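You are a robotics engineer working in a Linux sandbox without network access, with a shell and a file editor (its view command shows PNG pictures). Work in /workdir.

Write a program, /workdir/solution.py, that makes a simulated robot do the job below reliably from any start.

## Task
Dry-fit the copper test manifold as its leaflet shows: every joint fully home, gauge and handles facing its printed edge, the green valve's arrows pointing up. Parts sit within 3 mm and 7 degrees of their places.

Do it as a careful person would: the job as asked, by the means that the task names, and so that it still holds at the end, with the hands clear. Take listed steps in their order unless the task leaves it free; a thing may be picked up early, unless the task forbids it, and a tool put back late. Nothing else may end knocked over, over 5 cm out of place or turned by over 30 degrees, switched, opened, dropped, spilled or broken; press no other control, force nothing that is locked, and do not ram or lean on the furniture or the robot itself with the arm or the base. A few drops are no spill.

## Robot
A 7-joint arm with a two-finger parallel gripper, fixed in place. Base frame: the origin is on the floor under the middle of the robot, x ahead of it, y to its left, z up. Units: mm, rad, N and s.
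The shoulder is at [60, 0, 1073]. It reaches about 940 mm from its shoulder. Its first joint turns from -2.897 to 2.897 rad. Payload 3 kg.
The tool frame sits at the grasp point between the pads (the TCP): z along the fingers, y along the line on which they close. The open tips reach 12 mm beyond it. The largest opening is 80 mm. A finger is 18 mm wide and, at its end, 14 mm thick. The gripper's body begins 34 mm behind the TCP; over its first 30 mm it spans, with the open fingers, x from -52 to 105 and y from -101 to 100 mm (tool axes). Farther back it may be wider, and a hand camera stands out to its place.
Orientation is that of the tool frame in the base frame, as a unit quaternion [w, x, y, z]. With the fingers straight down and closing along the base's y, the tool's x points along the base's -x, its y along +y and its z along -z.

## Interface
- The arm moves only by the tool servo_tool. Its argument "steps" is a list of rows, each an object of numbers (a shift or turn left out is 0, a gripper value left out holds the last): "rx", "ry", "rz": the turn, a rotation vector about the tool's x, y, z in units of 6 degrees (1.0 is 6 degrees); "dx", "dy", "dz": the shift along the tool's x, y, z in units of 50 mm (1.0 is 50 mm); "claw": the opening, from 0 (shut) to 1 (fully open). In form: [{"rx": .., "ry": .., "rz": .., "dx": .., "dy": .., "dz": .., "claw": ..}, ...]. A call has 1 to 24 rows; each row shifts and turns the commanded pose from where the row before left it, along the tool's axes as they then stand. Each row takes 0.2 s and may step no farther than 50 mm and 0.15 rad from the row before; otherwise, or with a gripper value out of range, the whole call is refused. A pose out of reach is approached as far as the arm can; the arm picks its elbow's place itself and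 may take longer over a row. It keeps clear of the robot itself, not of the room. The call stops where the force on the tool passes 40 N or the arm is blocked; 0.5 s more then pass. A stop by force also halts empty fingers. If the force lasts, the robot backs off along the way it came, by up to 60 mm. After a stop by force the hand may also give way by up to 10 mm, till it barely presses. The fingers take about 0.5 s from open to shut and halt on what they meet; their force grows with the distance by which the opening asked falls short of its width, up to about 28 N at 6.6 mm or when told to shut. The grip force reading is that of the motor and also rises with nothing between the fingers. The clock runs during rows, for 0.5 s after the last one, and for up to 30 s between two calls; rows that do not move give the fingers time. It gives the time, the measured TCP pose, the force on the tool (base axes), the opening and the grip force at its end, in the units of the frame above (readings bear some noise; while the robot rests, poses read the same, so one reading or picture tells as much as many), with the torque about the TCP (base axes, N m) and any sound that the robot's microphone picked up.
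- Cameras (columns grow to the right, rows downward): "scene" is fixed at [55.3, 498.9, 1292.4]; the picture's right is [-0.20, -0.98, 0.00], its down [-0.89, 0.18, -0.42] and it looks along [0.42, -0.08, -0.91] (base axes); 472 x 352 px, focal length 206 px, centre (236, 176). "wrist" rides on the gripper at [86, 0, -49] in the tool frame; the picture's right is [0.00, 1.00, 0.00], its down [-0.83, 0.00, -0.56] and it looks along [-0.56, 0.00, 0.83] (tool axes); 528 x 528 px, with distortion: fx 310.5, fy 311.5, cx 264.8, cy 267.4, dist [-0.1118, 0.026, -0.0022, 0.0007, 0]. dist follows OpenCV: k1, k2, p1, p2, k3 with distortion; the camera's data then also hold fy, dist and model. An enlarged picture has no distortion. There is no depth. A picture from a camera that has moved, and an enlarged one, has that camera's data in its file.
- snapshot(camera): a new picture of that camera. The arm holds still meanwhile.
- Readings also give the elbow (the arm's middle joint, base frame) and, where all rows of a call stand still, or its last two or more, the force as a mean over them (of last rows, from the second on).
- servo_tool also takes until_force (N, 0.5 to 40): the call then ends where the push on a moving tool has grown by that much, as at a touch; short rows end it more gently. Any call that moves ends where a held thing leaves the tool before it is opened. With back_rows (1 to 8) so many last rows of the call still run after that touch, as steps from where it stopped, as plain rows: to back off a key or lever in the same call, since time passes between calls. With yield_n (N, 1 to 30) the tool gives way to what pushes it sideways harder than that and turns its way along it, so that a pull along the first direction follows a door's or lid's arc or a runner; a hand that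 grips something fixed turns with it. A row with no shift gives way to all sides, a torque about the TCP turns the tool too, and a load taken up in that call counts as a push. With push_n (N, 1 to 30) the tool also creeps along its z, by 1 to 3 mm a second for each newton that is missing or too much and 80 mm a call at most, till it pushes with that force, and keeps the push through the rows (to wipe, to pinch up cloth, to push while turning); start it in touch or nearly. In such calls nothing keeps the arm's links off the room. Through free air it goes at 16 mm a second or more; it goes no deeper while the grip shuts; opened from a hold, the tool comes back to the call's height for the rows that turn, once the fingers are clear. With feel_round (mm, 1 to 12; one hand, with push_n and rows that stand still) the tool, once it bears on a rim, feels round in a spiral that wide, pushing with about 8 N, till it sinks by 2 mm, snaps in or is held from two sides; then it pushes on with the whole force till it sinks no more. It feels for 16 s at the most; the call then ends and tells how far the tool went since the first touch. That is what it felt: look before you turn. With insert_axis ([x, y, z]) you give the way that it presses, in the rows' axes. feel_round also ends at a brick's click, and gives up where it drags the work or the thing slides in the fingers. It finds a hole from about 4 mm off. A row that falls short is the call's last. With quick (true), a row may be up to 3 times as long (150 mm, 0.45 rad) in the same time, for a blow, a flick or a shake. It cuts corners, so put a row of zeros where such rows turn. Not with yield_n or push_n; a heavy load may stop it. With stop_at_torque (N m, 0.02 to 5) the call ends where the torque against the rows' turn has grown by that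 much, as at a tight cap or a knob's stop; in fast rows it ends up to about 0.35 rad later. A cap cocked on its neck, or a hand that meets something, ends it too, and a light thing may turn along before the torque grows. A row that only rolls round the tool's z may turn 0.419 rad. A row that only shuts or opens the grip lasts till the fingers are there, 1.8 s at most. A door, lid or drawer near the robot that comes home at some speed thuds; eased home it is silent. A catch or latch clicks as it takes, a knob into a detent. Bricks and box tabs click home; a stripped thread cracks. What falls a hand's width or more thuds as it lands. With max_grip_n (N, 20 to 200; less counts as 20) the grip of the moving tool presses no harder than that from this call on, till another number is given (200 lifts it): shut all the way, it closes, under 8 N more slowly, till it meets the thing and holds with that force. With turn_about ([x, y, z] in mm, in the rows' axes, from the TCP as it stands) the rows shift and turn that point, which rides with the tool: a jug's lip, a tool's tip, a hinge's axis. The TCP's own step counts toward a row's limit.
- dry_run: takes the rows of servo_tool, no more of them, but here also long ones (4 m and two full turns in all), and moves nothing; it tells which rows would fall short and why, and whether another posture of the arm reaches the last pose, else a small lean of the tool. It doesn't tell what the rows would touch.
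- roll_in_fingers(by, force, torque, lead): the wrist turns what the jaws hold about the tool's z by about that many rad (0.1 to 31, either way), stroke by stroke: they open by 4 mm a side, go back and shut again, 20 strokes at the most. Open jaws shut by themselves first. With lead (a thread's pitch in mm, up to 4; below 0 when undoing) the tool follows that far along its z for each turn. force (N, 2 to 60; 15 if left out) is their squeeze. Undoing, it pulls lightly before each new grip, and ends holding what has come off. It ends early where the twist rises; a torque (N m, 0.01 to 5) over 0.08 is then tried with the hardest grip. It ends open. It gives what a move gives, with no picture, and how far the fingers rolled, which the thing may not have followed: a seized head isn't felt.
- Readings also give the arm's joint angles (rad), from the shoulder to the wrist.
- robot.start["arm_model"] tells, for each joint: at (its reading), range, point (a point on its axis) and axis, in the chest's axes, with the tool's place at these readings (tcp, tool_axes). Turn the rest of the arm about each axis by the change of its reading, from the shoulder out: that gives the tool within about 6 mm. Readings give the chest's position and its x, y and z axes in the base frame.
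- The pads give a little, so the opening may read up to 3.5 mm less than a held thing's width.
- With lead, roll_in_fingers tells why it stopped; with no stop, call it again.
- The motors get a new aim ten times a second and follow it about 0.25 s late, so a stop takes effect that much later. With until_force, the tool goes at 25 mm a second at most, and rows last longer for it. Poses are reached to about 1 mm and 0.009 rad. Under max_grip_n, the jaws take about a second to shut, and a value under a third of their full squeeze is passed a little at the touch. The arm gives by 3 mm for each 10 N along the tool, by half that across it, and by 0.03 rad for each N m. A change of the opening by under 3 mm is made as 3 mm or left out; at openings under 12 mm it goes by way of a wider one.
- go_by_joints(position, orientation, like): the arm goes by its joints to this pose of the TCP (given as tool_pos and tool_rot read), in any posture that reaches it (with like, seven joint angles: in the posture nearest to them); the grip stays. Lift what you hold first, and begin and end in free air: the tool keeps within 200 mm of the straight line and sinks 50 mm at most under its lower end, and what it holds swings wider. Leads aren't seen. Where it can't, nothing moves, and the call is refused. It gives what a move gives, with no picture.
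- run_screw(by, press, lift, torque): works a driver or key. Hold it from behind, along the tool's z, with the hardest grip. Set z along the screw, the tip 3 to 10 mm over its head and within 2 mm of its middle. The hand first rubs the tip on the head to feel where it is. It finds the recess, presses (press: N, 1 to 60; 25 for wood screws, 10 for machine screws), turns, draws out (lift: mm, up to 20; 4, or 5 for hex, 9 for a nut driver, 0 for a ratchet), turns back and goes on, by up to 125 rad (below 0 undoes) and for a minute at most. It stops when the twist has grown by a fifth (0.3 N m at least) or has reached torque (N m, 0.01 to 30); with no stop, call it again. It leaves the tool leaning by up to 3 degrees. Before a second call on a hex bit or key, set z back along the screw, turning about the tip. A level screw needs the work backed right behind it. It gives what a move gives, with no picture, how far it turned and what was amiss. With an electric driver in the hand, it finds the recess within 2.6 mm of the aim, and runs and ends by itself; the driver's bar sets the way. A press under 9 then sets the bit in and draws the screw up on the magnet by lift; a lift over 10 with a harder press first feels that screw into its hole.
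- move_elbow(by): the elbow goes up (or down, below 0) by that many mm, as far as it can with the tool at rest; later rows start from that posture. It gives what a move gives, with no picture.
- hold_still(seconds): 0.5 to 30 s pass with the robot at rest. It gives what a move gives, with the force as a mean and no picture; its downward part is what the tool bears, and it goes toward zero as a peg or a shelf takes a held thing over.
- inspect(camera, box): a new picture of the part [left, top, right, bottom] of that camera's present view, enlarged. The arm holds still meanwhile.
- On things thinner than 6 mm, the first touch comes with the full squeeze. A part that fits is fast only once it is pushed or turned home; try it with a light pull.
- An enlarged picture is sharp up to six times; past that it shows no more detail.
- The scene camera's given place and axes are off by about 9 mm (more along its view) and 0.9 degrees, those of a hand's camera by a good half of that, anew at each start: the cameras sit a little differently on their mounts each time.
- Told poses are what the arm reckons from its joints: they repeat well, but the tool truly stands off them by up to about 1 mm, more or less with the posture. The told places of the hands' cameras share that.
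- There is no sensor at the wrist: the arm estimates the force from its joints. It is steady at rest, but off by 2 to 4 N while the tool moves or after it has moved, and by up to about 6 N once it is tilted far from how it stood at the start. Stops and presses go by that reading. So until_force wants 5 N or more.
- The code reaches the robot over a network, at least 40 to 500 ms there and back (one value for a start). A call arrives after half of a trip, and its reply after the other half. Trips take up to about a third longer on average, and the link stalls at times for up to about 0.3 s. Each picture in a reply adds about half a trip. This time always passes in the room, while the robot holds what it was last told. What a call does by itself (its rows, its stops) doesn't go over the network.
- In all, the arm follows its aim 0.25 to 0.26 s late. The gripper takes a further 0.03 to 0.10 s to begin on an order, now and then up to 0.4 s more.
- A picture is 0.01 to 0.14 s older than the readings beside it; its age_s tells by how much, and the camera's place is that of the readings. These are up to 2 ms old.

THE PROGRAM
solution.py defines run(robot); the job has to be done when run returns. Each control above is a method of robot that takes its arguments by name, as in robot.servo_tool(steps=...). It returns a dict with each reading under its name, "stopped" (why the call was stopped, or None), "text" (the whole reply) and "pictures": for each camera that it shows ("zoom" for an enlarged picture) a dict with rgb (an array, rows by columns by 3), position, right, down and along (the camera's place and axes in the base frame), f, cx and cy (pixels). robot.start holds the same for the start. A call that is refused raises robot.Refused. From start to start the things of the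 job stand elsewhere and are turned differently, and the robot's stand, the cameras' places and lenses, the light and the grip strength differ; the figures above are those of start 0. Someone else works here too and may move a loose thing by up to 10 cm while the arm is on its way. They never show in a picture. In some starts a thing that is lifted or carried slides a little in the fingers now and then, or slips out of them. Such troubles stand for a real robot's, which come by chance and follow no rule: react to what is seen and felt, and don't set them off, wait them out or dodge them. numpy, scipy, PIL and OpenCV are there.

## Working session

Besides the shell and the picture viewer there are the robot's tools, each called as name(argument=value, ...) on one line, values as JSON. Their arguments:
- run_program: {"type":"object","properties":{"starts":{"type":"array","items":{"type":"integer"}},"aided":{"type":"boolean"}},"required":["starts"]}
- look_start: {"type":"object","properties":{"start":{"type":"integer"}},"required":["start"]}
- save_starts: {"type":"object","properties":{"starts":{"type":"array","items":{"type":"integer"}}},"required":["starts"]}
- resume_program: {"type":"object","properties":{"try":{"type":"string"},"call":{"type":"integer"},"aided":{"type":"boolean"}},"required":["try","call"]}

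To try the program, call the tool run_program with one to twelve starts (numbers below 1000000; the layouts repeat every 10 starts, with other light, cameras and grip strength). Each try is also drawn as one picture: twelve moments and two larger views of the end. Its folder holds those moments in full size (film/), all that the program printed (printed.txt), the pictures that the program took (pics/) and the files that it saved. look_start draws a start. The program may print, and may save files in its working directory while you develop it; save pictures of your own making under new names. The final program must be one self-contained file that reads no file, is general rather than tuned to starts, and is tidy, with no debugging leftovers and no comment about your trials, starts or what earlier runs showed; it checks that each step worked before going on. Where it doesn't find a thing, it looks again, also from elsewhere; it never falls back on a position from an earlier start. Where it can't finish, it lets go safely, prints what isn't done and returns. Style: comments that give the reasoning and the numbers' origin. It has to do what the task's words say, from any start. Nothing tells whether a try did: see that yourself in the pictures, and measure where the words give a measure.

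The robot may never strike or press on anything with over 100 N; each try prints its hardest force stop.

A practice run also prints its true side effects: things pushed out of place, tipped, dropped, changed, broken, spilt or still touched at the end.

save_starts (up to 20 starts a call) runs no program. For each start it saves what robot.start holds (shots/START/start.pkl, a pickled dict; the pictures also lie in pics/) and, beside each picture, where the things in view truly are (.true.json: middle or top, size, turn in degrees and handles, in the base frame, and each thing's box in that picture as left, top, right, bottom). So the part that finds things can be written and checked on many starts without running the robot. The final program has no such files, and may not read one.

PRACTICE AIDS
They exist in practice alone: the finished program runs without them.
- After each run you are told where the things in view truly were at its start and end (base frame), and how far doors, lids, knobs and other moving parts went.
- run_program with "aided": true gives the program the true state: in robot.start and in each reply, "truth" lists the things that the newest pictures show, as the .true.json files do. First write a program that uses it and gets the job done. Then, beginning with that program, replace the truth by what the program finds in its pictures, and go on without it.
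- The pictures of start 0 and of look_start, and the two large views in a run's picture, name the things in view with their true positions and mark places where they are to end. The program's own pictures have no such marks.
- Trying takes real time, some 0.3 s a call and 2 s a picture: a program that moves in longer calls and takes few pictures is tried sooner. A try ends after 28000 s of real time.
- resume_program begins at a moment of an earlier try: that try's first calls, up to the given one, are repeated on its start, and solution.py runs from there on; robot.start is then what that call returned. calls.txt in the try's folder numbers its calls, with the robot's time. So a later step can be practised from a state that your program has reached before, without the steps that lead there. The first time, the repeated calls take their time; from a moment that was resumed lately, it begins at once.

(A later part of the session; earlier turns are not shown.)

```bash
cd /workdir; cat src/e_search.py src/f_scene.py
```

```text
# ----------------------------------------------------------------------------- finding things

RANDOM = np.random.default_rng(0)


def sphere(n):
    """Directions spread evenly by the golden angle."""
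    z, turn = 1 - (2 * np.arange(n) + 1) / n, np.arange(n) * np.pi * (3 - np.sqrt(5))
    return np.column_stack([np.sqrt(1 - z * z) * np.cos(turn), np.sqrt(1 - z * z) * np.sin(turn), z])


DIRECTIONS = sphere(120)    # about 18 degrees apart, which moves a pipe's outline by 1 % of its radius


@lru_cache(None)
def looks_of(kind, faces=110, edges=90):
    """What a kind shows toward each direction: points on its faces with their colours and the
    area that each stands for, and points on its edges with their tangents and share of length."""
    shape, looks = kind.shape, []
    corners = np.vstack([s.corners for s in shape.solids]) - shape.centre
    colours = np.array([s.colour for s in shape.solids])
    for direction in DIRECTIONS:
        eye, R = shape.centre + 30 * shape.reach * direction, frame_along(direction)
        low, high = (corners @ R).min(0)[:2], (corners @ R).max(0)[:2]
        grid = np.stack(np.meshgrid(*np.linspace(low, high, 36).T), -1).reshape(-1, 2)
        cell = (high - low) / 35
        rays = shape.centre + (grid + RANDOM.uniform(-0.5, 0.5, grid.shape) * cell) @ R[:, :2].T - eye
        t = shape.entries(eye, rays)
        hits = np.flatnonzero(np.isfinite(t.min(0)))
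        i = hits[np.linspace(0, len(hits) - 1, faces).astype(int)]
        pitch = shape.reach / 25
        points, tangents = shape.edges(eye, pitch)
        j = np.linspace(0, len(points) - 1, edges).astype(int)
        seen = np.linalg.norm(np.cross(tangents[j], direction), axis=1)
        looks.append((eye + rays[i] * t.min(0)[i, None], colours[t.argmin(0)[i]], len(hits) * cell.prod() / faces,
                      points[j], tangents[j], seen * len(points) * pitch / edges))
    return [np.array(column, int if k == 1 else np.float32) for k, column in enumerate(zip(*looks))]


class Evidence:
    """One view, ready to judge guesses. A pixel speaks for a guess as far as it fits the guess's
    colour better than that of what is already known to be there."""

    def __init__(self, view, known):
        self.view, self.clear = view, view.clear()
        self.fits = view.colours()
        self.depth, colour = view.render(known)
        expected = np.take_along_axis(self.fits, np.where(colour < 0, GREY, colour)[None], 0)
        self.gain = (self.fits - np.maximum(expected, 0.35)) * self.clear
        self.gain[ANY] = 0
        self.grain = view.grain() * self.clear
        self.depth = np.where(self.clear > 0, self.depth, 0)
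        self.blurred = {}

    def maps(self, kind, blur):
        """The maps of gain and grain, blurred by so many pixels."""
        colours = tuple(sorted({s.colour for s in kind.shape.solids}))
        if (colours, blur) not in self.blurred:
            gain = np.zeros_like(self.gain)
            for c in colours:
                gain[c] = cv2.GaussianBlur(self.gain[c], (0, 0), blur)
            # Blur spreads a thin edge out, so it's raised again.
            grain = [cv2.GaussianBlur(g, (0, 0), blur) * np.hypot(1, blur / 1.5) for g in self.grain]
            self.blurred[colours, blur] = gain.reshape(len(gain), -1), [g.ravel() for g in grain]
        return self.blurred[colours, blur]

    def spots(self, P, points, slack):
        """The pixels (flat index and u, v) of each guess's points, and whether they're in sight."""
        uvw = points @ np.swapaxes(P[:, :, :3], 1, 2) + P[:, None, :, 3]
        depth = np.maximum(uvw[..., 2], 1)
        u, v = uvw[..., 0] / depth, uvw[..., 1] / depth
        width, height = self.view.size
        inside = (u > 0) & (u < width - 1) & (v > 0) & (v < height - 1) & (depth > 20)
        index = np.where(inside, (v + 0.5).astype(np.int32) * width + (u + 0.5).astype(np.int32), 0)
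        return index, u, v, inside & (depth < self.depth.ravel()[index] + slack)

    def facing(self, kind, poses):
        toward = ((self.view.eye - poses[:, :3, 3])[:, None] @ poses[:, :3, :3])[:, 0] - kind.shape.centre
        bins = (toward @ DIRECTIONS.T).argmax(1)
        return [column[bins] for column in looks_of(kind)], (self.view.matrix @ poses).astype(np.float32)

    def score(self, kind, poses, blur):
        """The area (mm^2) that speaks for each pose; an edge counts as a strip a twelfth of the
        thing's reach wide, and a missing one counts against it."""
        (faces, colours, area, edges, tangents, length), P = self.facing(kind, poses)
        gain, grain = self.maps(kind, blur)
        index, _, _, seen = self.spots(P, faces, 3 + blur)
        score = area * (gain[colours, index] * seen).sum(1)
        index, u, v, seen = self.spots(P, edges, 3 + blur)
        step = tangents @ np.swapaxes(P[:, :, :3], 1, 2)
        du, dv = step[..., 0] - u * step[..., 2], step[..., 1] - v * step[..., 2]
        match = ((dv * dv - du * du) * grain[0][index] - 2 * du * dv * grain[1][index]) / (du * du + dv * dv + 1e-9)
        return score + kind.shape.reach / 12 * ((np.minimum(match, 1) - 0.25) * seen * length).sum(1)

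    def tally(self, thing):
        """Of the thing's coloured faces: the share that is in sight, and the share that is in
        sight and has the right colour."""
        (faces, colours, *_), P = self.facing(thing.kind, thing.pose[None])
        index, _, _, seen = self.spots(P, faces, 3)
        counts = (colours != GREY) & (colours != ANY)
        fit = self.fits.reshape(len(self.fits), -1)[colours, index]
        return np.array([(seen & counts).sum(), (fit * (seen & counts)).sum()]) / max(counts.sum(), 8)


def search(kind, sheets, guesses, penalty=lambda kind, poses: 0, free=1, keep=24):
    """The best pose near any of the guesses, and its score. The best guesses breed: each is
    replaced by its best random neighbour, while the blur and the steps shrink together. Steps
    go by the pixel, so the sheets' scale sets how far the search reaches; `free` weights the
    three shifts and three turns."""
    centre = kind.shape.centre
    pixel = 1 / np.mean([sheet.view.scale(apply(guesses[0], centre)) for sheet in sheets])

    def judge(poses, blur):
        return np.mean([sheet.score(kind, poses, blur) for sheet in sheets], 0) - penalty(kind, poses)

    scores = judge(guesses, 3.0)
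    for blur in (3.0, 2.0, 1.3, 0.8):
        best = np.argsort(-scores)[:keep]
        guesses, keep = guesses[best], max(keep // 2, 3)
        for shrink in (1.0, 0.7, 0.5):
            poses = np.repeat(guesses, 14, 0)
            step = RANDOM.normal(0, blur * pixel * shrink, (len(poses), 6)) * free
            step *= RANDOM.random(step.shape) < 0.6
            step[::14] = 0
            R, middle = rot(step[:, 3:] * 2 / kind.shape.reach) @ poses[:, :3, :3], apply(poses, centre[None])[:, 0]
            poses = pose(R, middle + step[:, :3] - R @ centre)
            scores = judge(poses, blur).reshape(-1, 14)
            guesses, scores = poses[np.arange(len(scores)) * 14 + scores.argmax(1)], scores.max(1)
    return guesses[scores.argmax()], scores.max()


def outline_in(view, kind, known, pitch):
    """A function from a pose to the kind's edges that this view shows."""
    depth = np.where(view.clear() > 0, view.render(known)[0], 0)
    depth = cv2.erode(np.minimum(depth, 1e4).astype(np.float32), np.ones((3, 3), np.uint8))

    def outline(T):
        points, tangents = kind.shape.edges(apply(inverse(T), view.eye), pitch)
        local = apply(inverse(view.pose) @ T, points)
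        seen = local[:, 2] < sample(depth, view.pixels(local)) + 4
        return points[seen], tangents[seen]
    return outline


def polish(thing, views, known, prior, spreads, about=None, close_to=None):
    """Lays the thing's edges on those in the views. `prior` holds how far it may shift along the
    axes of the frame `about` (else the base's, at its centre) and turn about them. Gives the new
    thing; its merit is the share of its edges that were met. With `close_to`, only the edges round
    that point are used."""
    kind = thing.kind
    centre, reach = (thing.centre, kind.shape.reach) if close_to is None else (close_to, 30)
    about = pose(p=centre) if about is None else about
    inner = inverse(about) @ thing.pose

    def moved(x):
        return about @ nudge(x) @ inner

    sights = []
    for view in views:
        view = view.around(centre, reach + 8, min(view.scale(centre), 4.0))
        outline = outline_in(view, kind, known, max(1.5, reach / 50))
        sights.append(Sight(view, lambda x, outline=outline: outline(moved(x)),
                            lambda x, into=inverse(view.pose): into @ moved(x)))
    x, met = align(sights, np.zeros(6), prior, spreads)
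    return Thing(kind, moved(x), met)


def volume(sheets, colours, frame, low, high, pitch):
    """For each colour, its mean gain over the views at the points of a box in a frame, as an
    array by z, y and x. It's high only where the views agree that something new is there."""
    size = np.maximum(((np.array(high) - low) / pitch).astype(int), 1)
    total = np.zeros((len(colours) + 1,) + tuple(size[::-1]), np.float32)
    for sheet in sheets:
        maps = [*np.maximum(sheet.gain[colours], -0.3), sheet.clear.astype(np.float32)]
        maps = [cv2.merge(maps[i:i + 4]) for i in range(0, len(maps), 4)]
        P = sheet.view.matrix @ frame @ pose(np.eye(3) * pitch, low)
        u, v = np.meshgrid(np.arange(size[0]), np.arange(size[1]))
        for k in range(size[2]):
            H = np.column_stack([P[:, 0], P[:, 1], P[:, 3] + k * P[:, 2]])
            ahead = H[2, 0] * u + H[2, 1] * v + H[2, 2] > 50
            layer = np.dstack([cv2.warpPerspective(m, H, tuple(size[:2]), flags=cv2.WARP_INVERSE_MAP) for m in maps])
            total[:, k] += np.moveaxis(layer, 2, 0) * ahead
    return total[:-1] / np.maximum(total[-1], 2.5)


def peaks(field, frame, low, pitch, least):
    """The field's local maxima as (value, point in the base frame), the highest first."""
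    field = ndimage.gaussian_filter(field, 0.8)
    where = np.argwhere((field == ndimage.maximum_filter(field, 5)) & (field > least))
    found = zip(field[tuple(where.T)], apply(frame, low + where[:, ::-1] * pitch))
    return sorted(found, key=lambda peak: -peak[0])


def guesses_at(kind, colour, seeds, turns):
    """Poses with these turns that put a point of this colour on one of the seeds."""
    marked, n = [s for s in kind.shape.solids if s.colour == colour], len(turns)
    points = np.vstack([(s.surface(max(4, kind.shape.reach / 20)) * 0.7 + 0.3 * s.corners.mean(0)) for s in marked])
    anchors = points[RANDOM.integers(len(points), size=n)]
    return pose(turns, np.array(seeds)[RANDOM.integers(len(seeds), size=n)] - (turns @ anchors[..., None])[..., 0])


def any_heading(n):
    return rot(np.outer(RANDOM.uniform(-np.pi, np.pi, n), Z))


# ----------------------------------------------------------------------------- the scene

FREE = np.array([3, 3, 3, 0.1, 0.1, 0.1])           # how far polishing may move a part
FLAT = np.array([6, 6, 1e-3, 1e-5, 1e-5, 0.03])     # and a thing that stands on the bench
# The colours to seek, the rarest first, and the parts that each may belong to.
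MARKS = {BLUE: [COCK], RED: [WHEEL], GREEN: [CHECK], BLACK: [GAUGE], COPPER: [SHORT, MEDIUM, LONG, BEND],
         BRASS: [CHECK, TAIL, SILENCER], TAN: [SILENCER]}


def find_manifold(views):
    """The manifold among the copper that the views agree on, at any usual bench height."""
    sheets = [Evidence(view.resized(0.4), []) for view in views]
    low = np.array([-700, -900, 700])
    field = volume(sheets, [COPPER], np.eye(4), low, (1000, 1000, 830), 7)[0]
    seeds = np.array([point for _, point in peaks(field, np.eye(4), low, 7, 0.15)[:60]])
    if len(seeds) == 0:
        return None
    guesses = guesses_at(MANIFOLD, COPPER, seeds, any_heading(12000))
    found, _ = search(MANIFOLD, sheets, guesses, free=[1, 1, 1, 0, 0, 1], keep=64)
    manifold = Thing(MANIFOLD, found)
    seen, right = np.sum([sheet.tally(manifold) for sheet in sheets], 0)
    log('manifold', found[:3, 3], np.degrees(heading(found[:3, 0])), seen, right)  # dev
    return manifold if seen > 1.5 and right > 0.4 * seen else None


def bench_tint(views):
    """The commonest tint of the pictures, which is that of the grey bench."""
    tints = np.vstack([view.tint()[::4, ::4].reshape(-1, 2) for view in views])
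    counts, *bins = np.histogram2d(*tints.T, 60, [[-0.15, 0.15]] * 2)
    best = np.unravel_index(ndimage.gaussian_filter(counts, 1.5).argmax(), counts.shape)
    return np.array([edges[i:i + 2].mean() for edges, i in zip(bins, best)])


def pad_edges(opening):
    """The edges of the black pads' backs in the tool's frame, measured in enlarged pictures."""
    x, near, far = 8.35, -5.62, 10.11
    lines = np.array([[(x, 3, far), (x, 8.5, far)], [(-x, 3, near), (-x, 7.1, near)],
                      [(x, 9.5, near + 1), (x, 9.5, far - 1)], [(1 - x, 8.09, near), (x - 1, 8.09, near)]])
    lines = np.vstack([(lines + Y * opening / 2) * [1, side, 1] for side in (1, -1)])
    points = [np.linspace(a, b, int(np.linalg.norm(b - a) / 0.6)) for a, b in lines]
    return np.vstack(points), np.vstack([np.tile(unit(p[-1] - p[0]), (len(p), 1)) for p in points])


def calibrate(camera, manifold, views, pad_views):
    """Finds how the camera really sits on the hand, together with the manifold's pose: seen from
    many sides the manifold must stay in one place, and the pads must be where the hand has them."""
    def place(x):
        return pose(rot(Z * x[9]) @ manifold.pose[:3, :3], manifold.pose[:3, 3] + x[6:9])

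    def sight(view):
        outline = outline_in(view, MANIFOLD, [], 5)
        return Sight(view, lambda x: outline(place(x)), lambda x: inverse(view.told @ nudge(x)) @ place(x))

    # The mount is off by some 5 mm and half a degree.
    x, prior = np.zeros(10), [6, 6, 6, 0.012, 0.012, 0.012, 15, 15, 10, 0.05]
    pads = [Sight(view, lambda x, view=view: pad_edges(view.opening), lambda x: inverse(camera.in_tool @ nudge(x)))
            for view in pad_views]
    for more, spreads in (([], (12, 8, 5)), ([], (3, 2, 1, 0.6)), (pads, (2, 1.2, 0.6, 0.3))):
        x, met = align([sight(v) for v in views if v.sees(manifold.skin(20)).mean() > 0.3] + more, x, prior, spreads)
        camera.error = nudge(x)
        log('calibrate', x[:3], x[3:6] * 1000, place(x)[:3, 3], np.degrees(heading(place(x)[:3, 0])), met)  # dev
    log('pads', align(pads, x, np.full(10, 1e-6), (0.3,))[1])  # dev
    return Thing(MANIFOLD, place(x), met)


def arrow_vote(valve, views, known):
    """Above zero if the arrows on the check valve's green band point along its z, below zero if
    against it. Going along an arrow, its white widens all at once and then tapers to the tip."""
    height, turn = np.linspace(21, 37, 33), np.linspace(0, 2 * np.pi, 144, endpoint=False)
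    out = np.column_stack([np.cos(turn), np.sin(turn), 0 * turn])
    points = apply(valve.pose, 13 * out + height[:, None, None] * Z)
    white = weight = np.zeros(points.shape[:2])
    for view in views:
        view = view.around(valve.centre, 25, min(view.scale(valve.centre), 4.0))
        facing = np.sum(unit(view.eye - points) * (out @ valve.pose[:3, :3].T), -1)
        uv = view.project(points)
        free = (view.clear() > 0) & (view.render(known)[0] > apply(inverse(view.pose), valve.centre)[2])
        trust = np.maximum(facing - 0.3, 0) ** 2 * sample(free.astype(np.float32), uv)
        white = white + trust * ramp(sample(view.tint()[..., 0], uv), -0.6, -0.2)
        weight = weight + trust
    profile = (white.sum(1) / np.maximum(weight.sum(1), 1e-6))
    log('arrows', (profile * 100).round().astype(int), weight.sum())  # dev
    rise = np.diff(profile)
    return np.sum(rise[2:-2] ** 3) / max(np.sum(np.abs(rise[2:-2]) ** 3), 1e-9)


def in_hand(held, view):
    """How a part really sits in the hand (a pose in the tool's frame). The pads hold it square to
    themselves, but it may have slid down between them, or swivelled."""
    tool, down = view.tool, -view.tool[2, :3] * (X + Z)
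    options = []
    for slide in (0, 3, 6, 10, 15):
        for swivel in (0, 0.12, -0.12, 0.3, -0.3):
            start = Thing(held.kind, tool @ pose(rot(Y * swivel), slide * down) @ held.pose)
            found = polish(start, [view], [], [1.2, 0.4, 1.5, 0.02, 0.04, 0.03], (2, 1, 0.5), tool)
            change = inverse(tool) @ found.pose @ inverse(held.pose)
            options.append((found.merit - 0.004 * np.linalg.norm(change[:3, 3]) - 0.2 * np.linalg.norm(rotvec(change[:3, :3])), found, change))
    _, best, change = max(options, key=lambda option: option[0])
    log('load', change[:3, 3], np.degrees(rotvec(change[:3, :3])), options[0][1].merit, best.merit)  # dev
    return Thing(held.kind, inverse(tool) @ best.pose, best.merit)


def on_joint(part, views, known):
    """How a fitted part really sits: it may stand high in its joint, or be turned any way."""
    kind = part.kind
    sheets = [Evidence(view.around(part.centre, kind.shape.reach * 1.6 + 10, 1.2), known) for view in views]
    turns = np.eye(3) if kind is BEND else any_heading(500)
    guesses = pose(turns @ part.pose[:3, :3], part.pose[:3, 3] + np.outer(RANDOM.uniform(-8, JOINT, 500), Z))
    found, _ = search(kind, sheets, guesses, free=[0.5, 0.5, 1, 0.2, 0.2, 1])
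    options = [polish(Thing(kind, T), views, known, [2, 2, 3, 0.03, 0.03, 0.1], (2, 1.2, 0.6)) for T in (part.pose, found)]
    scores = [np.mean([sheet.score(kind, option.pose[None], 0.8) for sheet in sheets]) * option.merit for option in options]
    log('   options', scores, [o.merit for o in options])  # dev
    return options[int(scores[1] > 1.05 * scores[0])]


class Scene:
    """What is known of the bench: the manifold, the furniture round it, and the parts."""

    def __init__(self, manifold):
        self.manifold, self.furniture, self.loose, self.fitted = manifold, [], [], {}
        self.places = np.zeros((0, 3))      # points of the bench top, well inside its edges

    @property
    def bench(self):
        return self.manifold.pose[2, 3]

    def things(self, *without):
        things = [self.manifold, *self.furniture, *self.fitted.values(), *self.loose]
        return [thing for thing in things if thing not in without]

    def forget(self, part):
        self.loose = [thing for thing in self.loose if thing is not part]
        self.fitted = {slot: thing for slot, thing in self.fitted.items() if thing is not part}

    def wanted(self, kind):
        return sum(slot.kind is kind and slot not in self.fitted for slot in SLOTS)

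    def local(self, points):
        return apply(inverse(self.manifold.pose), points)

    def off_row(self, points):
        """The level distance from the row of sockets."""
        x, y = np.moveaxis(self.local(points), -1, 0)[:2]
        return np.hypot(np.maximum(np.abs(x) - SOCKETS[-1], 0), y)

    def find_furniture(self, views):
        """The board at each end of the manifold and the leaflet behind it; they're in the hand's
        way and hide parts."""
        small, boards = [view.resized(0.4) for view in views], (PIPE_BOARD, FITTINGS_BOARD)
        for kinds, low, high in ((boards, (-520, -300, 18), (-100, 200, 30)), (boards, (100, -300, 18), (520, 200, 30)),
                                 ((LEAFLET,), (-350, 100, 20), (350, 280, 100))):
            kind = kinds[0]
            sheets = [Evidence(view, self.things()) for view in small]
            field = volume(sheets, [kind.mark], self.manifold.pose, low, high, 10)[0]
            seeds = apply(self.manifold.pose, low + np.argwhere(field > 0.25)[:, ::-1] * 10)
            if len(seeds) < 30:
                continue
            sheets = [sheet for sheet in sheets if sheet.view.sees(seeds).mean() > 0.1]
            # All three stand roughly square to the manifold.
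            turns = rot(np.outer(RANDOM.uniform(-0.6, 0.6, 3000), Z)) @ self.manifold.pose[:3, :3]
            guesses = guesses_at(kind, kind.mark, seeds, turns)
            guesses[:, 2, 3] = self.bench
            # The wall behind the bench is the colour of paper too.
            found, score = search(kind, sheets, guesses, lambda _, T: 1e4 * np.maximum(self.local(T[:, :3, 3])[:, 1] - high[1], 0),
                                  free=[1, 1, 0, 0, 0, 1], keep=32)
            # The boards differ only in what stands on them, which takes the full pictures to see.
            options = [polish(Thing(kind, found @ pose(rot(Z * turn))), views, self.things(), FLAT, (5, 2, 1))
                       for kind in kinds for turn in ([0, np.pi] if kinds is boards else [0])]
            if score > 0:
                self.furniture.append(max(options, key=lambda option: option.merit))

    def map_bench(self, views):
        """Finds where the bench is, by its plain grey; the floor and the next table are tinted."""
        x, y = np.meshgrid(np.arange(-620, 621, 10), np.arange(-420, 321, 10))
        points = apply(self.manifold.pose, np.dstack([x, y, 0 * x]))
        seen = grey = 0
        for view in (view.resized(0.4) for view in views):
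            bare = (view.clear() > 0) & np.isinf(view.render(self.things())[0])
            plain = bare & (np.linalg.norm(view.tint(), axis=2) < 0.07) & (view.rgb.max(2) > 50)
            seen, grey = (n + sample(m.astype(np.float32), view.project(points)) for n, m in ((seen, bare), (grey, plain)))
        bench = ((seen > 0.9) & (grey > 0.5 * seen)) | (gap(points, self.things()) < 25)
        regions, _ = ndimage.label(ndimage.distance_transform_edt(np.pad(bench, 1))[1:-1, 1:-1] * 10 > 55)
        self.places = points[(regions == regions[(x == 0) & (y == 0)]) & (y < 100)]

    def identify(self, seed, colour, views):
        """The part that best explains the colour at the seed, or None if none fits."""
        kinds, known = [kind for kind in MARKS[colour] if self.wanted(kind)], self.things()
        views = sorted((v for v in views if v.sees(seed)), key=lambda v: -v.scale(seed))[:6]
        radius = max(kind.shape.reach for kind in kinds) * 1.6 + 10
        sheets = [Evidence(view.around(seed, radius, 0.9), known) for view in views]
        if len(views) < 2 or np.mean([sample(s.gain[colour], s.view.project(seed + 3 * CUBE)).max() for s in sheets]) < 0.15:
            return None
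        # The leaflet bears nothing, though it shows pictures of pipes.
        near = [t for t in known if t.distance(seed) < radius and t.kind is not LEAFLET]

        def unrest(kind, poses):
            """A part neither reaches into other things nor floats."""
            points = apply(poses, kind.probes)
            least = np.minimum(gap(points, near), points[..., 2] - self.bench).min(1)
            return 60 * np.maximum(-2.5 - least, 0) + 12 * np.clip(least - 3, 0, 30)

        options = []
        for kind in kinds:
            # Parts mostly stand or lie level, so most of the guesses do.
            level = rot(np.outer(RANDOM.integers(4, size=300), X) * np.pi / 2) @ rot(
                np.outer(RANDOM.integers(4, size=300), Z) * np.pi / 2)
            turns = np.vstack([any_heading(300) @ kind.standing, any_heading(300) @ level,
                               Rotation.random(400, random_state=RANDOM).as_matrix()])
            options.append((kind, *search(kind, sheets, guesses_at(kind, colour, [seed], turns), unrest)))
        best = max(score for *_, score in options)
        if best < 60:
            return None
        # Turned end for end or back to front a part covers nearly the same pixels, and so do the
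        # small brass parts among each other; fine edges have to decide between these.
        options = [(kind, T) for kind, T, score in options if score > 0.75 * best]
        options += [(kind, search(kind, sheets, (T @ kind.flip(axis))[None], unrest, keep=1)[0]) for kind, T in options
                    for axis in {TAIL: [X], SILENCER: [X], GAUGE: [Z], BEND: [X]}.get(kind, [])]
        things = [polish(Thing(kind, T), views, known, FREE, (2, 1)) for kind, T in options]
        scores = [np.mean([s.score(t.kind, t.pose[None], 0.8) for s in sheets]) - unrest(t.kind, t.pose[None])[0] for t in things]
        thing = things[np.argmax([score * t.merit for score, t in zip(scores, things)])]
        seen, right = np.sum([sheet.tally(thing) for sheet in sheets], 0)
        thing.note = [(t.kind.name[:5], round(s), round(t.merit, 2)) for s, t in zip(scores, things)], round(seen, 1), round(right / max(seen, .8), 2)  # dev
        thing.merit *= min(right / max(seen, 0.8) / 0.7, 1) * min(max(scores) / 150, 1)
        return thing if thing.merit > 0.4 else None

    def shows(self, thing, views, instead_of=None):
        """How much of the thing the views should show, and what share of that has its colour."""
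        reach = thing.kind.shape.reach
        views = [view.around(thing.centre, reach + 5, 0.9) for view in views if view.sees(thing.centre)]
        seen, right = sum((Evidence(view, self.things(thing, instead_of)).tally(thing) for view in views), np.zeros(2))
        return seen, right / max(seen, 1e-3)

    def review(self, views, middle, size):
        """Brings the loose parts up to date in a box of this size, square to the manifold. Each
        find explains its pixels away, so that nothing is counted twice. Gives the new finds."""
        for thing in list(self.loose):
            seen, right = self.shows(thing, views)
            if seen > 0.8 and right < 0.4:
                log('gone', thing.kind.name, self.local(thing.centre), seen, right)  # dev
                self.loose.remove(thing)
        frame, finds, tried = self.manifold.pose, [], []
        low, high = (self.local(middle) + side * np.array(size) / 2 for side in (-1, 1))
        low[2] = max(low[2], 6)
        for _ in range(2):
            sheets = [Evidence(view.resized(min(0.6, 0.7 / view.scale(middle))), self.things()) for view in views]
            before = len(finds)
            for colour, field in zip(MARKS, volume(sheets, list(MARKS), frame, low, high, 4)):
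                for _, seed in peaks(field, frame, low, 4, 0.1)[:40] if any(map(self.wanted, MARKS[colour])) else []:
                    if gap(seed, self.things()) < 4 or any(
                            c == colour and np.linalg.norm(seed - p) < 20 for c, p in tried):
                        continue
                    found = self.identify(seed, colour, views)
                    if found:
                        finds.append(found)
                        self.loose.append(found)
                    else:
                        tried.append((colour, seed))
            if len(finds) == before:
                break
        return finds
```

```bash
cd /workdir; cat src/g_plan.py src/h_arm.py
```

```text
# ----------------------------------------------------------------------------- planning

PALM_SHAPE = Shape(PALM)
PALM_POINTS = PALM_SHAPE.skin(11)
FINGER_POINTS = Shape(fingers(2)).skin(4.5)
PLAY = 13.0         # how much wider than a part the fingers open to go round it
STAND_OFF = 70.0    # from so far back along the fingers, the hand camera looks straight at a part


def hand_points(opening):
    """Points on the fingers at one opening or several."""
    return FINGER_POINTS + np.multiply.outer(np.asarray(opening) / 2 - 1, np.sign(FINGER_POINTS[:, 1:2]) * Y)


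class Grips:
    """All ways to hold one kind of part: tool poses in its frame, with widths, openings and costs."""

    def __init__(self, kind):
        columns = zip(*(self.on_site(kind, site) for site in kind.sites))
        self.poses, self.widths, self.costs = (np.concatenate(column) for column in columns)
        self.openings = np.minimum(self.widths + PLAY, 80)

    @staticmethod
    def on_site(kind, site):
        length, axis = np.linalg.norm(site.b - site.a), unit(site.b - site.a)
        if site.across is None:
            closings = rot(np.outer(np.arange(1 if kind.spins else 16) * np.pi / 8, axis)) @ frame_along(axis)[:, 0]
        else:
            closings = [site.across, -site.across]
        stops = site.a + np.outer(np.linspace(-3, length + 3, int(min(length, 60) / 4.5) + 3), axis)
        poses, costs = [], []
        for y in closings:
            for z in rot(np.outer(np.arange(32) * np.pi / 16, y)) @ frame_along(y)[:, 0]:
                # Only a part that may have to be turned over is ever held from below.
                if z[2] > 0.2 and kind is not CHECK:
                    continue
                # Stopping short of the middle lets the tips clear the bench beside a lying part.
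                aside = z - (z @ axis) * axis
                for short in (0, 3, 5.6, 8.2) if np.linalg.norm(aside) > 0.5 else (0,):
                    poses.append(pose(np.column_stack([np.cross(y, z), y, z]), stops - short * unit(aside)))
                    costs.append(np.full(len(stops), site.cost + 0.04 * short))
        poses, costs = np.concatenate(poses), np.concatenate(costs)

        # The pads span x from -8.3 to 8.3 and z from -5.6 to 10.1; their outer millimetre doesn't count.
        spine = apply(inverse(poses), np.linspace(site.a, site.b, int(length) + 1))
        touch = ((np.abs(spine[..., 0]) < 7.4) & (np.abs(spine[..., 2] - 2.25) < 6.9)).sum(1)
        poses, costs = poses[touch >= 6], (costs + 1.2 * ramp(touch, 14, 0))[touch >= 6]

        # Neither the closing fingers nor the palm may meet any other bit of the part.
        skin, free = kind.shape.skin(3), []
        for chunk in np.array_split(inverse(poses), len(poses) // 400 + 1):
            points = apply(chunk, skin)
            x, y, z = np.abs(points[..., 0]), np.abs(points[..., 1]), points[..., 2]
            outer = (site.width + PLAY) / 2 + np.where(z < -8, 29, 17)
            swept = (x < np.where(z < -8, 12.5, 10.5)) & (z < 13.5) & (y > site.width / 2 + 0.5) & (y < outer)
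            swept[z < -28] |= PALM_SHAPE.gap(points[z < -28].T) < 4
            free.append(~swept.any(1))
        free = np.concatenate(free)
        return poses[free], np.full(free.sum(), float(site.width)), costs[free]


grips_of = lru_cache(None)(Grips)


def equivalents(kind, flips=True):
    """The turns that leave a part as it was."""
    spins = pose(rot(np.outer(np.arange(24 if kind.spins else 1) * np.pi / 12, Z)))
    return np.concatenate([spins @ flip for flip in kind.same[:2 if flips else 1]])


class Move:
    """A way to take a part to a goal: the grip (the tool's pose in the part's frame), the part's
    pose as it's taken and as it's put, and what that costs."""

    def __init__(self, part, grips, index, source, goal, cost):
        self.part, self.source, self.goal, self.cost = part, source, goal, cost
        self.grip, self.width, self.opening = grips.poses[index], grips.widths[index], grips.openings[index]


class Planner:
    """Chooses grips, viewpoints and ways that keep the arm clear of what the scene holds."""

    def __init__(self, chain):
        self.chain, self.bench = chain, -np.inf
        self.refused = []       # tool poses that the arm turned out not to reach

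    def slack(self, poses, points, things):
        """The room (mm) to spare at each tool pose, for the palm and for these points on the
        fingers and their load. The palm's points are coarser and it swings more, so it needs more."""
        tips, palm = apply(poses, points), apply(poses, PALM_POINTS)
        return np.min([np.minimum(gap(tips, things), tips[..., 2] - self.bench).min(1) - 1,
                       0.7 * (np.minimum(gap(palm, things, 30) - 3, palm[..., 2] - self.bench).min(1) - 4)], 0)

    def links_clear(self, postures, things):
        """Whether wrist and forearm, taken as balls, keep off the things and off the robot's column."""
        _, points, axes = self.chain.forward(postures)
        wrist, fore = points[:, 5], unit(points[:, 3] - points[:, 5])
        balls = np.stack([wrist, wrist + 65 * axes[:, 5], wrist - 65 * axes[:, 5], points[:, 6] - 120 * axes[:, 6]]
                         + [wrist + along * fore for along in (80, 160, 240)], 1)
        room = np.minimum(gap(balls, things, 75), balls[..., 2] - self.bench)
        column = np.clip(balls, self.chain.shoulder - 1e3 * Z, self.chain.shoulder + 80 * Z)
        return (room.min(1) > 62) & (np.linalg.norm(balls - column, axis=2)[:, :4].min(1) > 215)

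    def reach_costs(self, poses, things):
        """Little where the arm reaches a pose at ease, infinite where it can't."""
        postures, room = self.chain.postures(poses)
        fine = (room > 0.08) & self.links_clear(postures, things)
        for T in self.refused:
            fine &= np.abs(poses - T)[:, :3].dot([150, 150, 150, 1]).max(1) > 50
        return np.where(fine, 1.5 * ramp(room, 0.5, 0) ** 2, np.inf)

    def visit_costs(self, poses, openings, things):
        """The cost of bringing the open hand to each pose along its fingers."""
        costs = np.zeros(len(poses))
        for back, weight in ((0, 1.5), (STAND_OFF / 3, 0), (2 * STAND_OFF / 3, 0), (STAND_OFF, 0.5)):
            live = np.flatnonzero(np.isfinite(costs))
            if len(live):
                slack = self.slack(poses[live] @ pose(p=-back * Z), hand_points(openings[live]), things)
                costs[live] += np.where(slack > back / 15, weight * np.exp(-np.abs(slack) / 3.5), np.inf)
        live = np.flatnonzero(np.isfinite(costs))
        if len(live):
            both = np.concatenate([poses[live], poses[live] @ pose(p=-STAND_OFF * Z)])
            costs[live] += self.reach_costs(both, things).reshape(2, -1).max(0)
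        return costs

    def lean_costs(self, grips, places, weight):
        """For each grip and place of the part, a cost for the hand's lean; infinite if the hand
        would lie flat or reach into the bench, as its corners tell at a glance."""
        up = np.einsum('pj,gjk->gpk', places[:, 2], grips.poses)
        corners = np.vstack([box.corners for box in PALM[:4]])
        lowest = np.min([up[..., :3] @ corner for corner in corners], 0) - 4
        lowest = np.minimum(lowest, 12 * up[..., 2] - 9 * np.abs(up[..., 0]) - 1) + up[..., 3]
        lean = np.arccos(np.clip(-up[..., 2], -1, 1))
        return np.where((lean < 1.65) & (lowest > self.bench), weight * (lean / 0.8) ** 2, np.inf)

    def plan(self, part, things, goals=None, fees=0.0, weight=1.0, limit=9.0):
        """The cheapest Move that takes the part to one of the goals (each with its fee), or None;
        without goals, the cheapest way to take hold of it. Each grip's costs at both ends begin
        as lower bounds. The most promising are worked out in full, till a finished grip is near
        enough to the best bound; the longer that takes, the less it asks."""
        grips = grips_of(part.kind)
        ends = [part.pose @ equivalents(part.kind)] + ([] if goals is None else [goals])
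        costs = [self.lean_costs(grips, places, w) + fee for places, w, fee in zip(ends, (0.5, weight), (0, fees))]
        known = [np.isinf(cost) for cost in costs]

        def totals(costs):
            return grips.costs + sum(cost.min(1) for cost in costs)

        for enough in count(0.2, 0.1):
            sure = [np.where(done, cost, np.inf) for cost, done in zip(costs, known)]
            best, least = totals(sure).argmin(), totals(sure).min()
            if least < min(totals(costs).min() + enough, limit):
                places = [end[cost[best].argmin()] for end, cost in zip(ends, sure)]
                return Move(part, grips, best, places[0], places[-1], least)
            if totals(costs).min() >= limit:
                return None
            for places, cost, done in zip(ends, costs, known):
                # What each grip would cost with each place, if its other end is at its best. A
                # little chance spreads the work over different grips.
                hope = np.where(done, np.inf, cost + (totals(costs) - np.minimum(cost.min(1), 1e3))[:, None]).ravel()
                order = np.flatnonzero(hope < min(least, limit))
                order = order[np.argsort(hope[order] + enough * RANDOM.random(len(order)))[:120]]
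                g, p = np.unravel_index(order, cost.shape)
                cost[g, p] += self.visit_costs(places[p] @ grips.poses[g], grips.openings[g], things)
                done[g, p] = True

    def place(self, held, opening, things, goals, fees):
        """The goal that is cheapest for a part already in the hand, or None."""
        tools = goals @ inverse(held.pose)
        costs = fees + angle_between(tools[:, :3, 2], -Z) ** 2
        costs += self.visit_costs(tools, np.full(len(tools), opening), things)
        return goals[costs.argmin()] if np.isfinite(costs.min()) else None

    def viewpoints(self, camera, target, distances, pitches, things, lowest=0.0):
        """Tool poses from which the camera looks at the target, the directions of those looks,
        and their costs."""
        radial = heading(target - self.chain.shoulder)
        tilt = np.arcsin(camera.in_tool[2, 2])      # how far it looks down when the fingers do
        poses, costs = [], []
        for turn in np.arange(12) * np.pi / 6:
            for pitch in np.radians(pitches):
                R = downward(radial + turn, tilt - pitch)
                for k, distance in enumerate(distances):
                    eye = target - distance * R @ camera.in_tool[:3, 2]
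                    poses.append(pose(R, eye - R @ camera.in_tool[:3, 3]))
                    costs.append(0.4 * k)
        poses, costs = np.array(poses), np.array(costs)
        fine = (self.slack(poses, hand_points(80), things) > 18) & (poses[:, 2, 3] > lowest)
        poses, costs = poses[fine], costs[fine]
        if len(poses):
            costs = costs + self.reach_costs(poses, things)
        poses, costs = poses[np.isfinite(costs)], costs[np.isfinite(costs)]
        return poses, poses[:, :3, :3] @ camera.in_tool[:3, 2], costs

    def ways(self, start, goal, points, things, ceiling):
        """Ways from start to goal that are clear for the hand and its load, the lowest first: up,
        across and down, each leg as a list of poses."""
        ends = self.slack(np.array([start, goal]), points, things)
        direct = self.chain.arc(start, goal)
        if self.slack(direct, points, things).min() > (12 if len(direct) > 3 else min(ends.min() - 1, 12)):
            yield [direct]
        low = max(start[2, 3], goal[2, 3])
        for height in np.arange(low, max(ceiling, low + 1), 22):
            a, b = self.raised(start, height), self.raised(goal, height)
            legs = [line(start, a), self.chain.arc(a, b), line(b, goal)]
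            needs = [min(ends[0] - 2, 0), 12, min(ends[1] - 2, 0)]
            if all(self.slack(legs[i], points, things).min() > needs[i] for i in (1, 0, 2)):
                yield legs

    def raised(self, T, height):
        """The pose lifted to a height; at the edge of the arm's reach it's also drawn inward."""
        out = (T[:3, 3] - self.chain.shoulder) * [1, 1, 0]
        lift = max(height - T[2, 3], 0)
        inward = np.clip(np.linalg.norm(out) - 700, 0, 0.6 * max(lift - 80, 0))
        return shifted(T, lift * Z - inward * unit(out))


# ----------------------------------------------------------------------------- moving

class Mishap(Exception):
    """A step went otherwise than planned; the job looks afresh and tries again."""


class Dropped(Mishap):
    """The fingers are empty when they shouldn't be."""


class Arm:
    """The robot's calls, with a check of each reply."""

    def __init__(self, robot):
        self.robot, self.now = robot, robot.start
        self.chain = Chain(robot.start)
        self.planner = Planner(self.chain)
        self.lens = robot.start['pictures']['wrist']
        self.camera = Camera(inverse(self.tool) @ told_pose(self.lens))
        self.held = None    # the part between the fingers, posed in the tool's frame
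        self.ceiling = self.chain.shoulder[2]       # a height at which the hand clears everything

    @property
    def tool(self):
        w, x, y, z = self.now['tool_rot']
        return pose(Rotation.from_quat([x, y, z, w]).as_matrix(), self.now['tool_pos'])

    @property
    def opening(self):
        return self.now['grip_width']

    @property
    def loose_opening(self):
        """The opening that frees what the fingers are shut on."""
        return min(self.opening + PLAY, 80)

    @property
    def load(self):
        """The held part in the base frame."""
        return Thing(self.held.kind, self.tool @ self.held.pose)

    def call(self, control, **arguments):
        before = self.opening
        try:
            self.now = control(**arguments)
        except self.robot.Refused as refusal:
            raise Mishap(f'the robot refused a move ({refusal})') from None
        trace(self, arguments)  # dev
        if self.held and (self.opening < min(before - 7, 6) or 'left the tool' in self.now['text']):
            raise Dropped(f'the {self.held.kind.name} slipped out of the fingers')

    def servo(self, rows, **options):
        self.call(self.robot.servo_tool, steps=rows, **options)

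    def feel(self, path, force):
        """Goes along a path till the push has grown by the force; True if it has."""
        rows = rows_along(path)
        for first in range(0, len(rows), 24):
            self.servo(rows[first:first + 24], **({'until_force': force} if force else {}))
            if self.now['stopped']:
                return True
            if 'out of reach' in self.now['text']:
                self.planner.refused.append(path[-1])
                raise Mishap('the arm fell short of a pose')
        return False

    def land(self, goal, force, pitch, early):
        """Goes to a pose by touch; True if it got to within `early` of it. The force reading jumps
        by a few newtons as the arm starts, so a stop before that has to come twice to count."""
        for _ in range(2):
            self.feel(line(self.tool, goal, pitch), force)
            if np.linalg.norm((self.tool - goal)[:3, 3]) < early:
                return True
            log('  early', (self.tool - goal)[:3, 3], self.now['force'], self.now['stopped'])  # dev
        return False

    def glide(self, path):
        """Goes along a path that should be free."""
        if self.feel(path, None):
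            raise Mishap(f"the arm was stopped on its way ({self.now['stopped']})")

    def shift(self, by):
        self.glide(line(self.tool, shifted(self.tool, by)))

    def settle(self, goal):
        """Takes out what is left between the tool and a pose close by."""
        self.glide(line(self.tool, goal, 12))

    def open(self, width):
        self.held = None
        self.servo([{'claw': min(width / 80, 1.0)}, {}])

    def shut(self):
        self.servo([{'claw': 0.0}, {}, {}, {}])

    def outline(self):
        """Points on the fingers and on what they hold."""
        points = hand_points(self.opening)
        return points if self.held is None else np.vstack([points, self.held.skin(5)])

    def go(self, goal, things, then=None):
        """Takes the tool to a goal by the lowest clear way, in a posture from which it can go on
        to the pose `then`. Rows let the elbow drift toward the joints' ends; where that would
        cramp the arm, it goes high over everything by its joints, into a fresh posture."""
        planner, start, points = self.planner, self.tool, self.outline()
        onward = [] if then is None else [line(goal, then)]
        ease = min(self.chain.postures(np.array([goal, goal if then is None else then]))[1].min() - 0.1, 0.25)
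        ceiling = self.ceiling + (self.held.kind.height if self.held else 0)
        cramped = []
        for _, legs in zip(range(4), planner.ways(start, goal, points, things, ceiling)):
            postures = self.chain.follow(self.now['joint angles'], np.concatenate(legs + onward))
            if postures is None or not planner.links_clear(postures[1:], things).all():
                continue
            room = self.chain.room(postures)
            if room.min() > min(0.05, room[0] - 0.01):
                cramped.append(legs)
                if self.held or (room[-1] > ease and abs(postures[-1, 2]) < 0.9):
                    return self.travel(legs)
        a, b = planner.raised(start, ceiling), planner.raised(goal, ceiling)
        up, down = line(start, a), line(b, goal)
        like, room = self.chain.postures(b[None])
        if (room[0] > 0.03 and self.chain.follow(like[0], np.concatenate([down] + onward)) is not None
                and all(planner.slack(leg, points, things).min() > min(planner.slack(end[None], points, things)[0] - 2, 0)
                        for leg, end in ((up, start), (down, goal)))):
            self.travel([up])
            x, y, z, w = Rotation.from_matrix(b[:3, :3]).as_quat()
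            self.call(self.robot.go_by_joints, position=b[:3, 3].tolist(), orientation=[w, x, y, z], like=like[0].tolist())
            return self.travel([down])
        if cramped:
            return self.travel(cramped[0])
        planner.refused.append(goal if then is None else then)
        raise Mishap('no clear way was found for the hand')

    def travel(self, legs):
        """One call for each leg, since the arm cuts the corners within a call."""
        for leg in legs:
            if np.abs(leg[-1] - self.tool)[:3].dot([100, 100, 100, 1]).max() > 1.5:
                self.glide(np.concatenate([self.tool[None], leg[1:]]))

    def picture(self, point=None, radius=None):
        """The hand camera's whole view, or the part of it within a radius of a point."""
        if point is None:
            return self.camera.take(self.robot.snapshot(camera='wrist')['pictures']['wrist'], self.opening)
        return self.picture_of(point[None], radius)

    def picture_of(self, points, margin):
        """An enlarged picture that shows these points, with a margin (mm) round each."""
        local = apply(inverse(self.tool @ self.camera.in_tool @ self.camera.error), points)
        size, scale = len(self.lens['rgb']), self.lens['f'] / np.maximum(local[:, 2:], 40)
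        low, high = (np.clip((self.lens['cx'], self.lens['cy']) + edge((local[:, :2] + side * margin) * scale, 0), 0, size)
                     for edge, side in ((np.min, -1), (np.max, 1)))
        half = max((high - low).max() / 2, size / 12)     # it's sharp up to six times
        middle = np.clip((low + high) / 2, half, size - half)
        box = [int(round(edge)) for edge in (*(middle - half), *(middle + half))]
        return self.camera.take(self.robot.inspect(camera='wrist', box=box)['pictures']['zoom'], self.opening)
```

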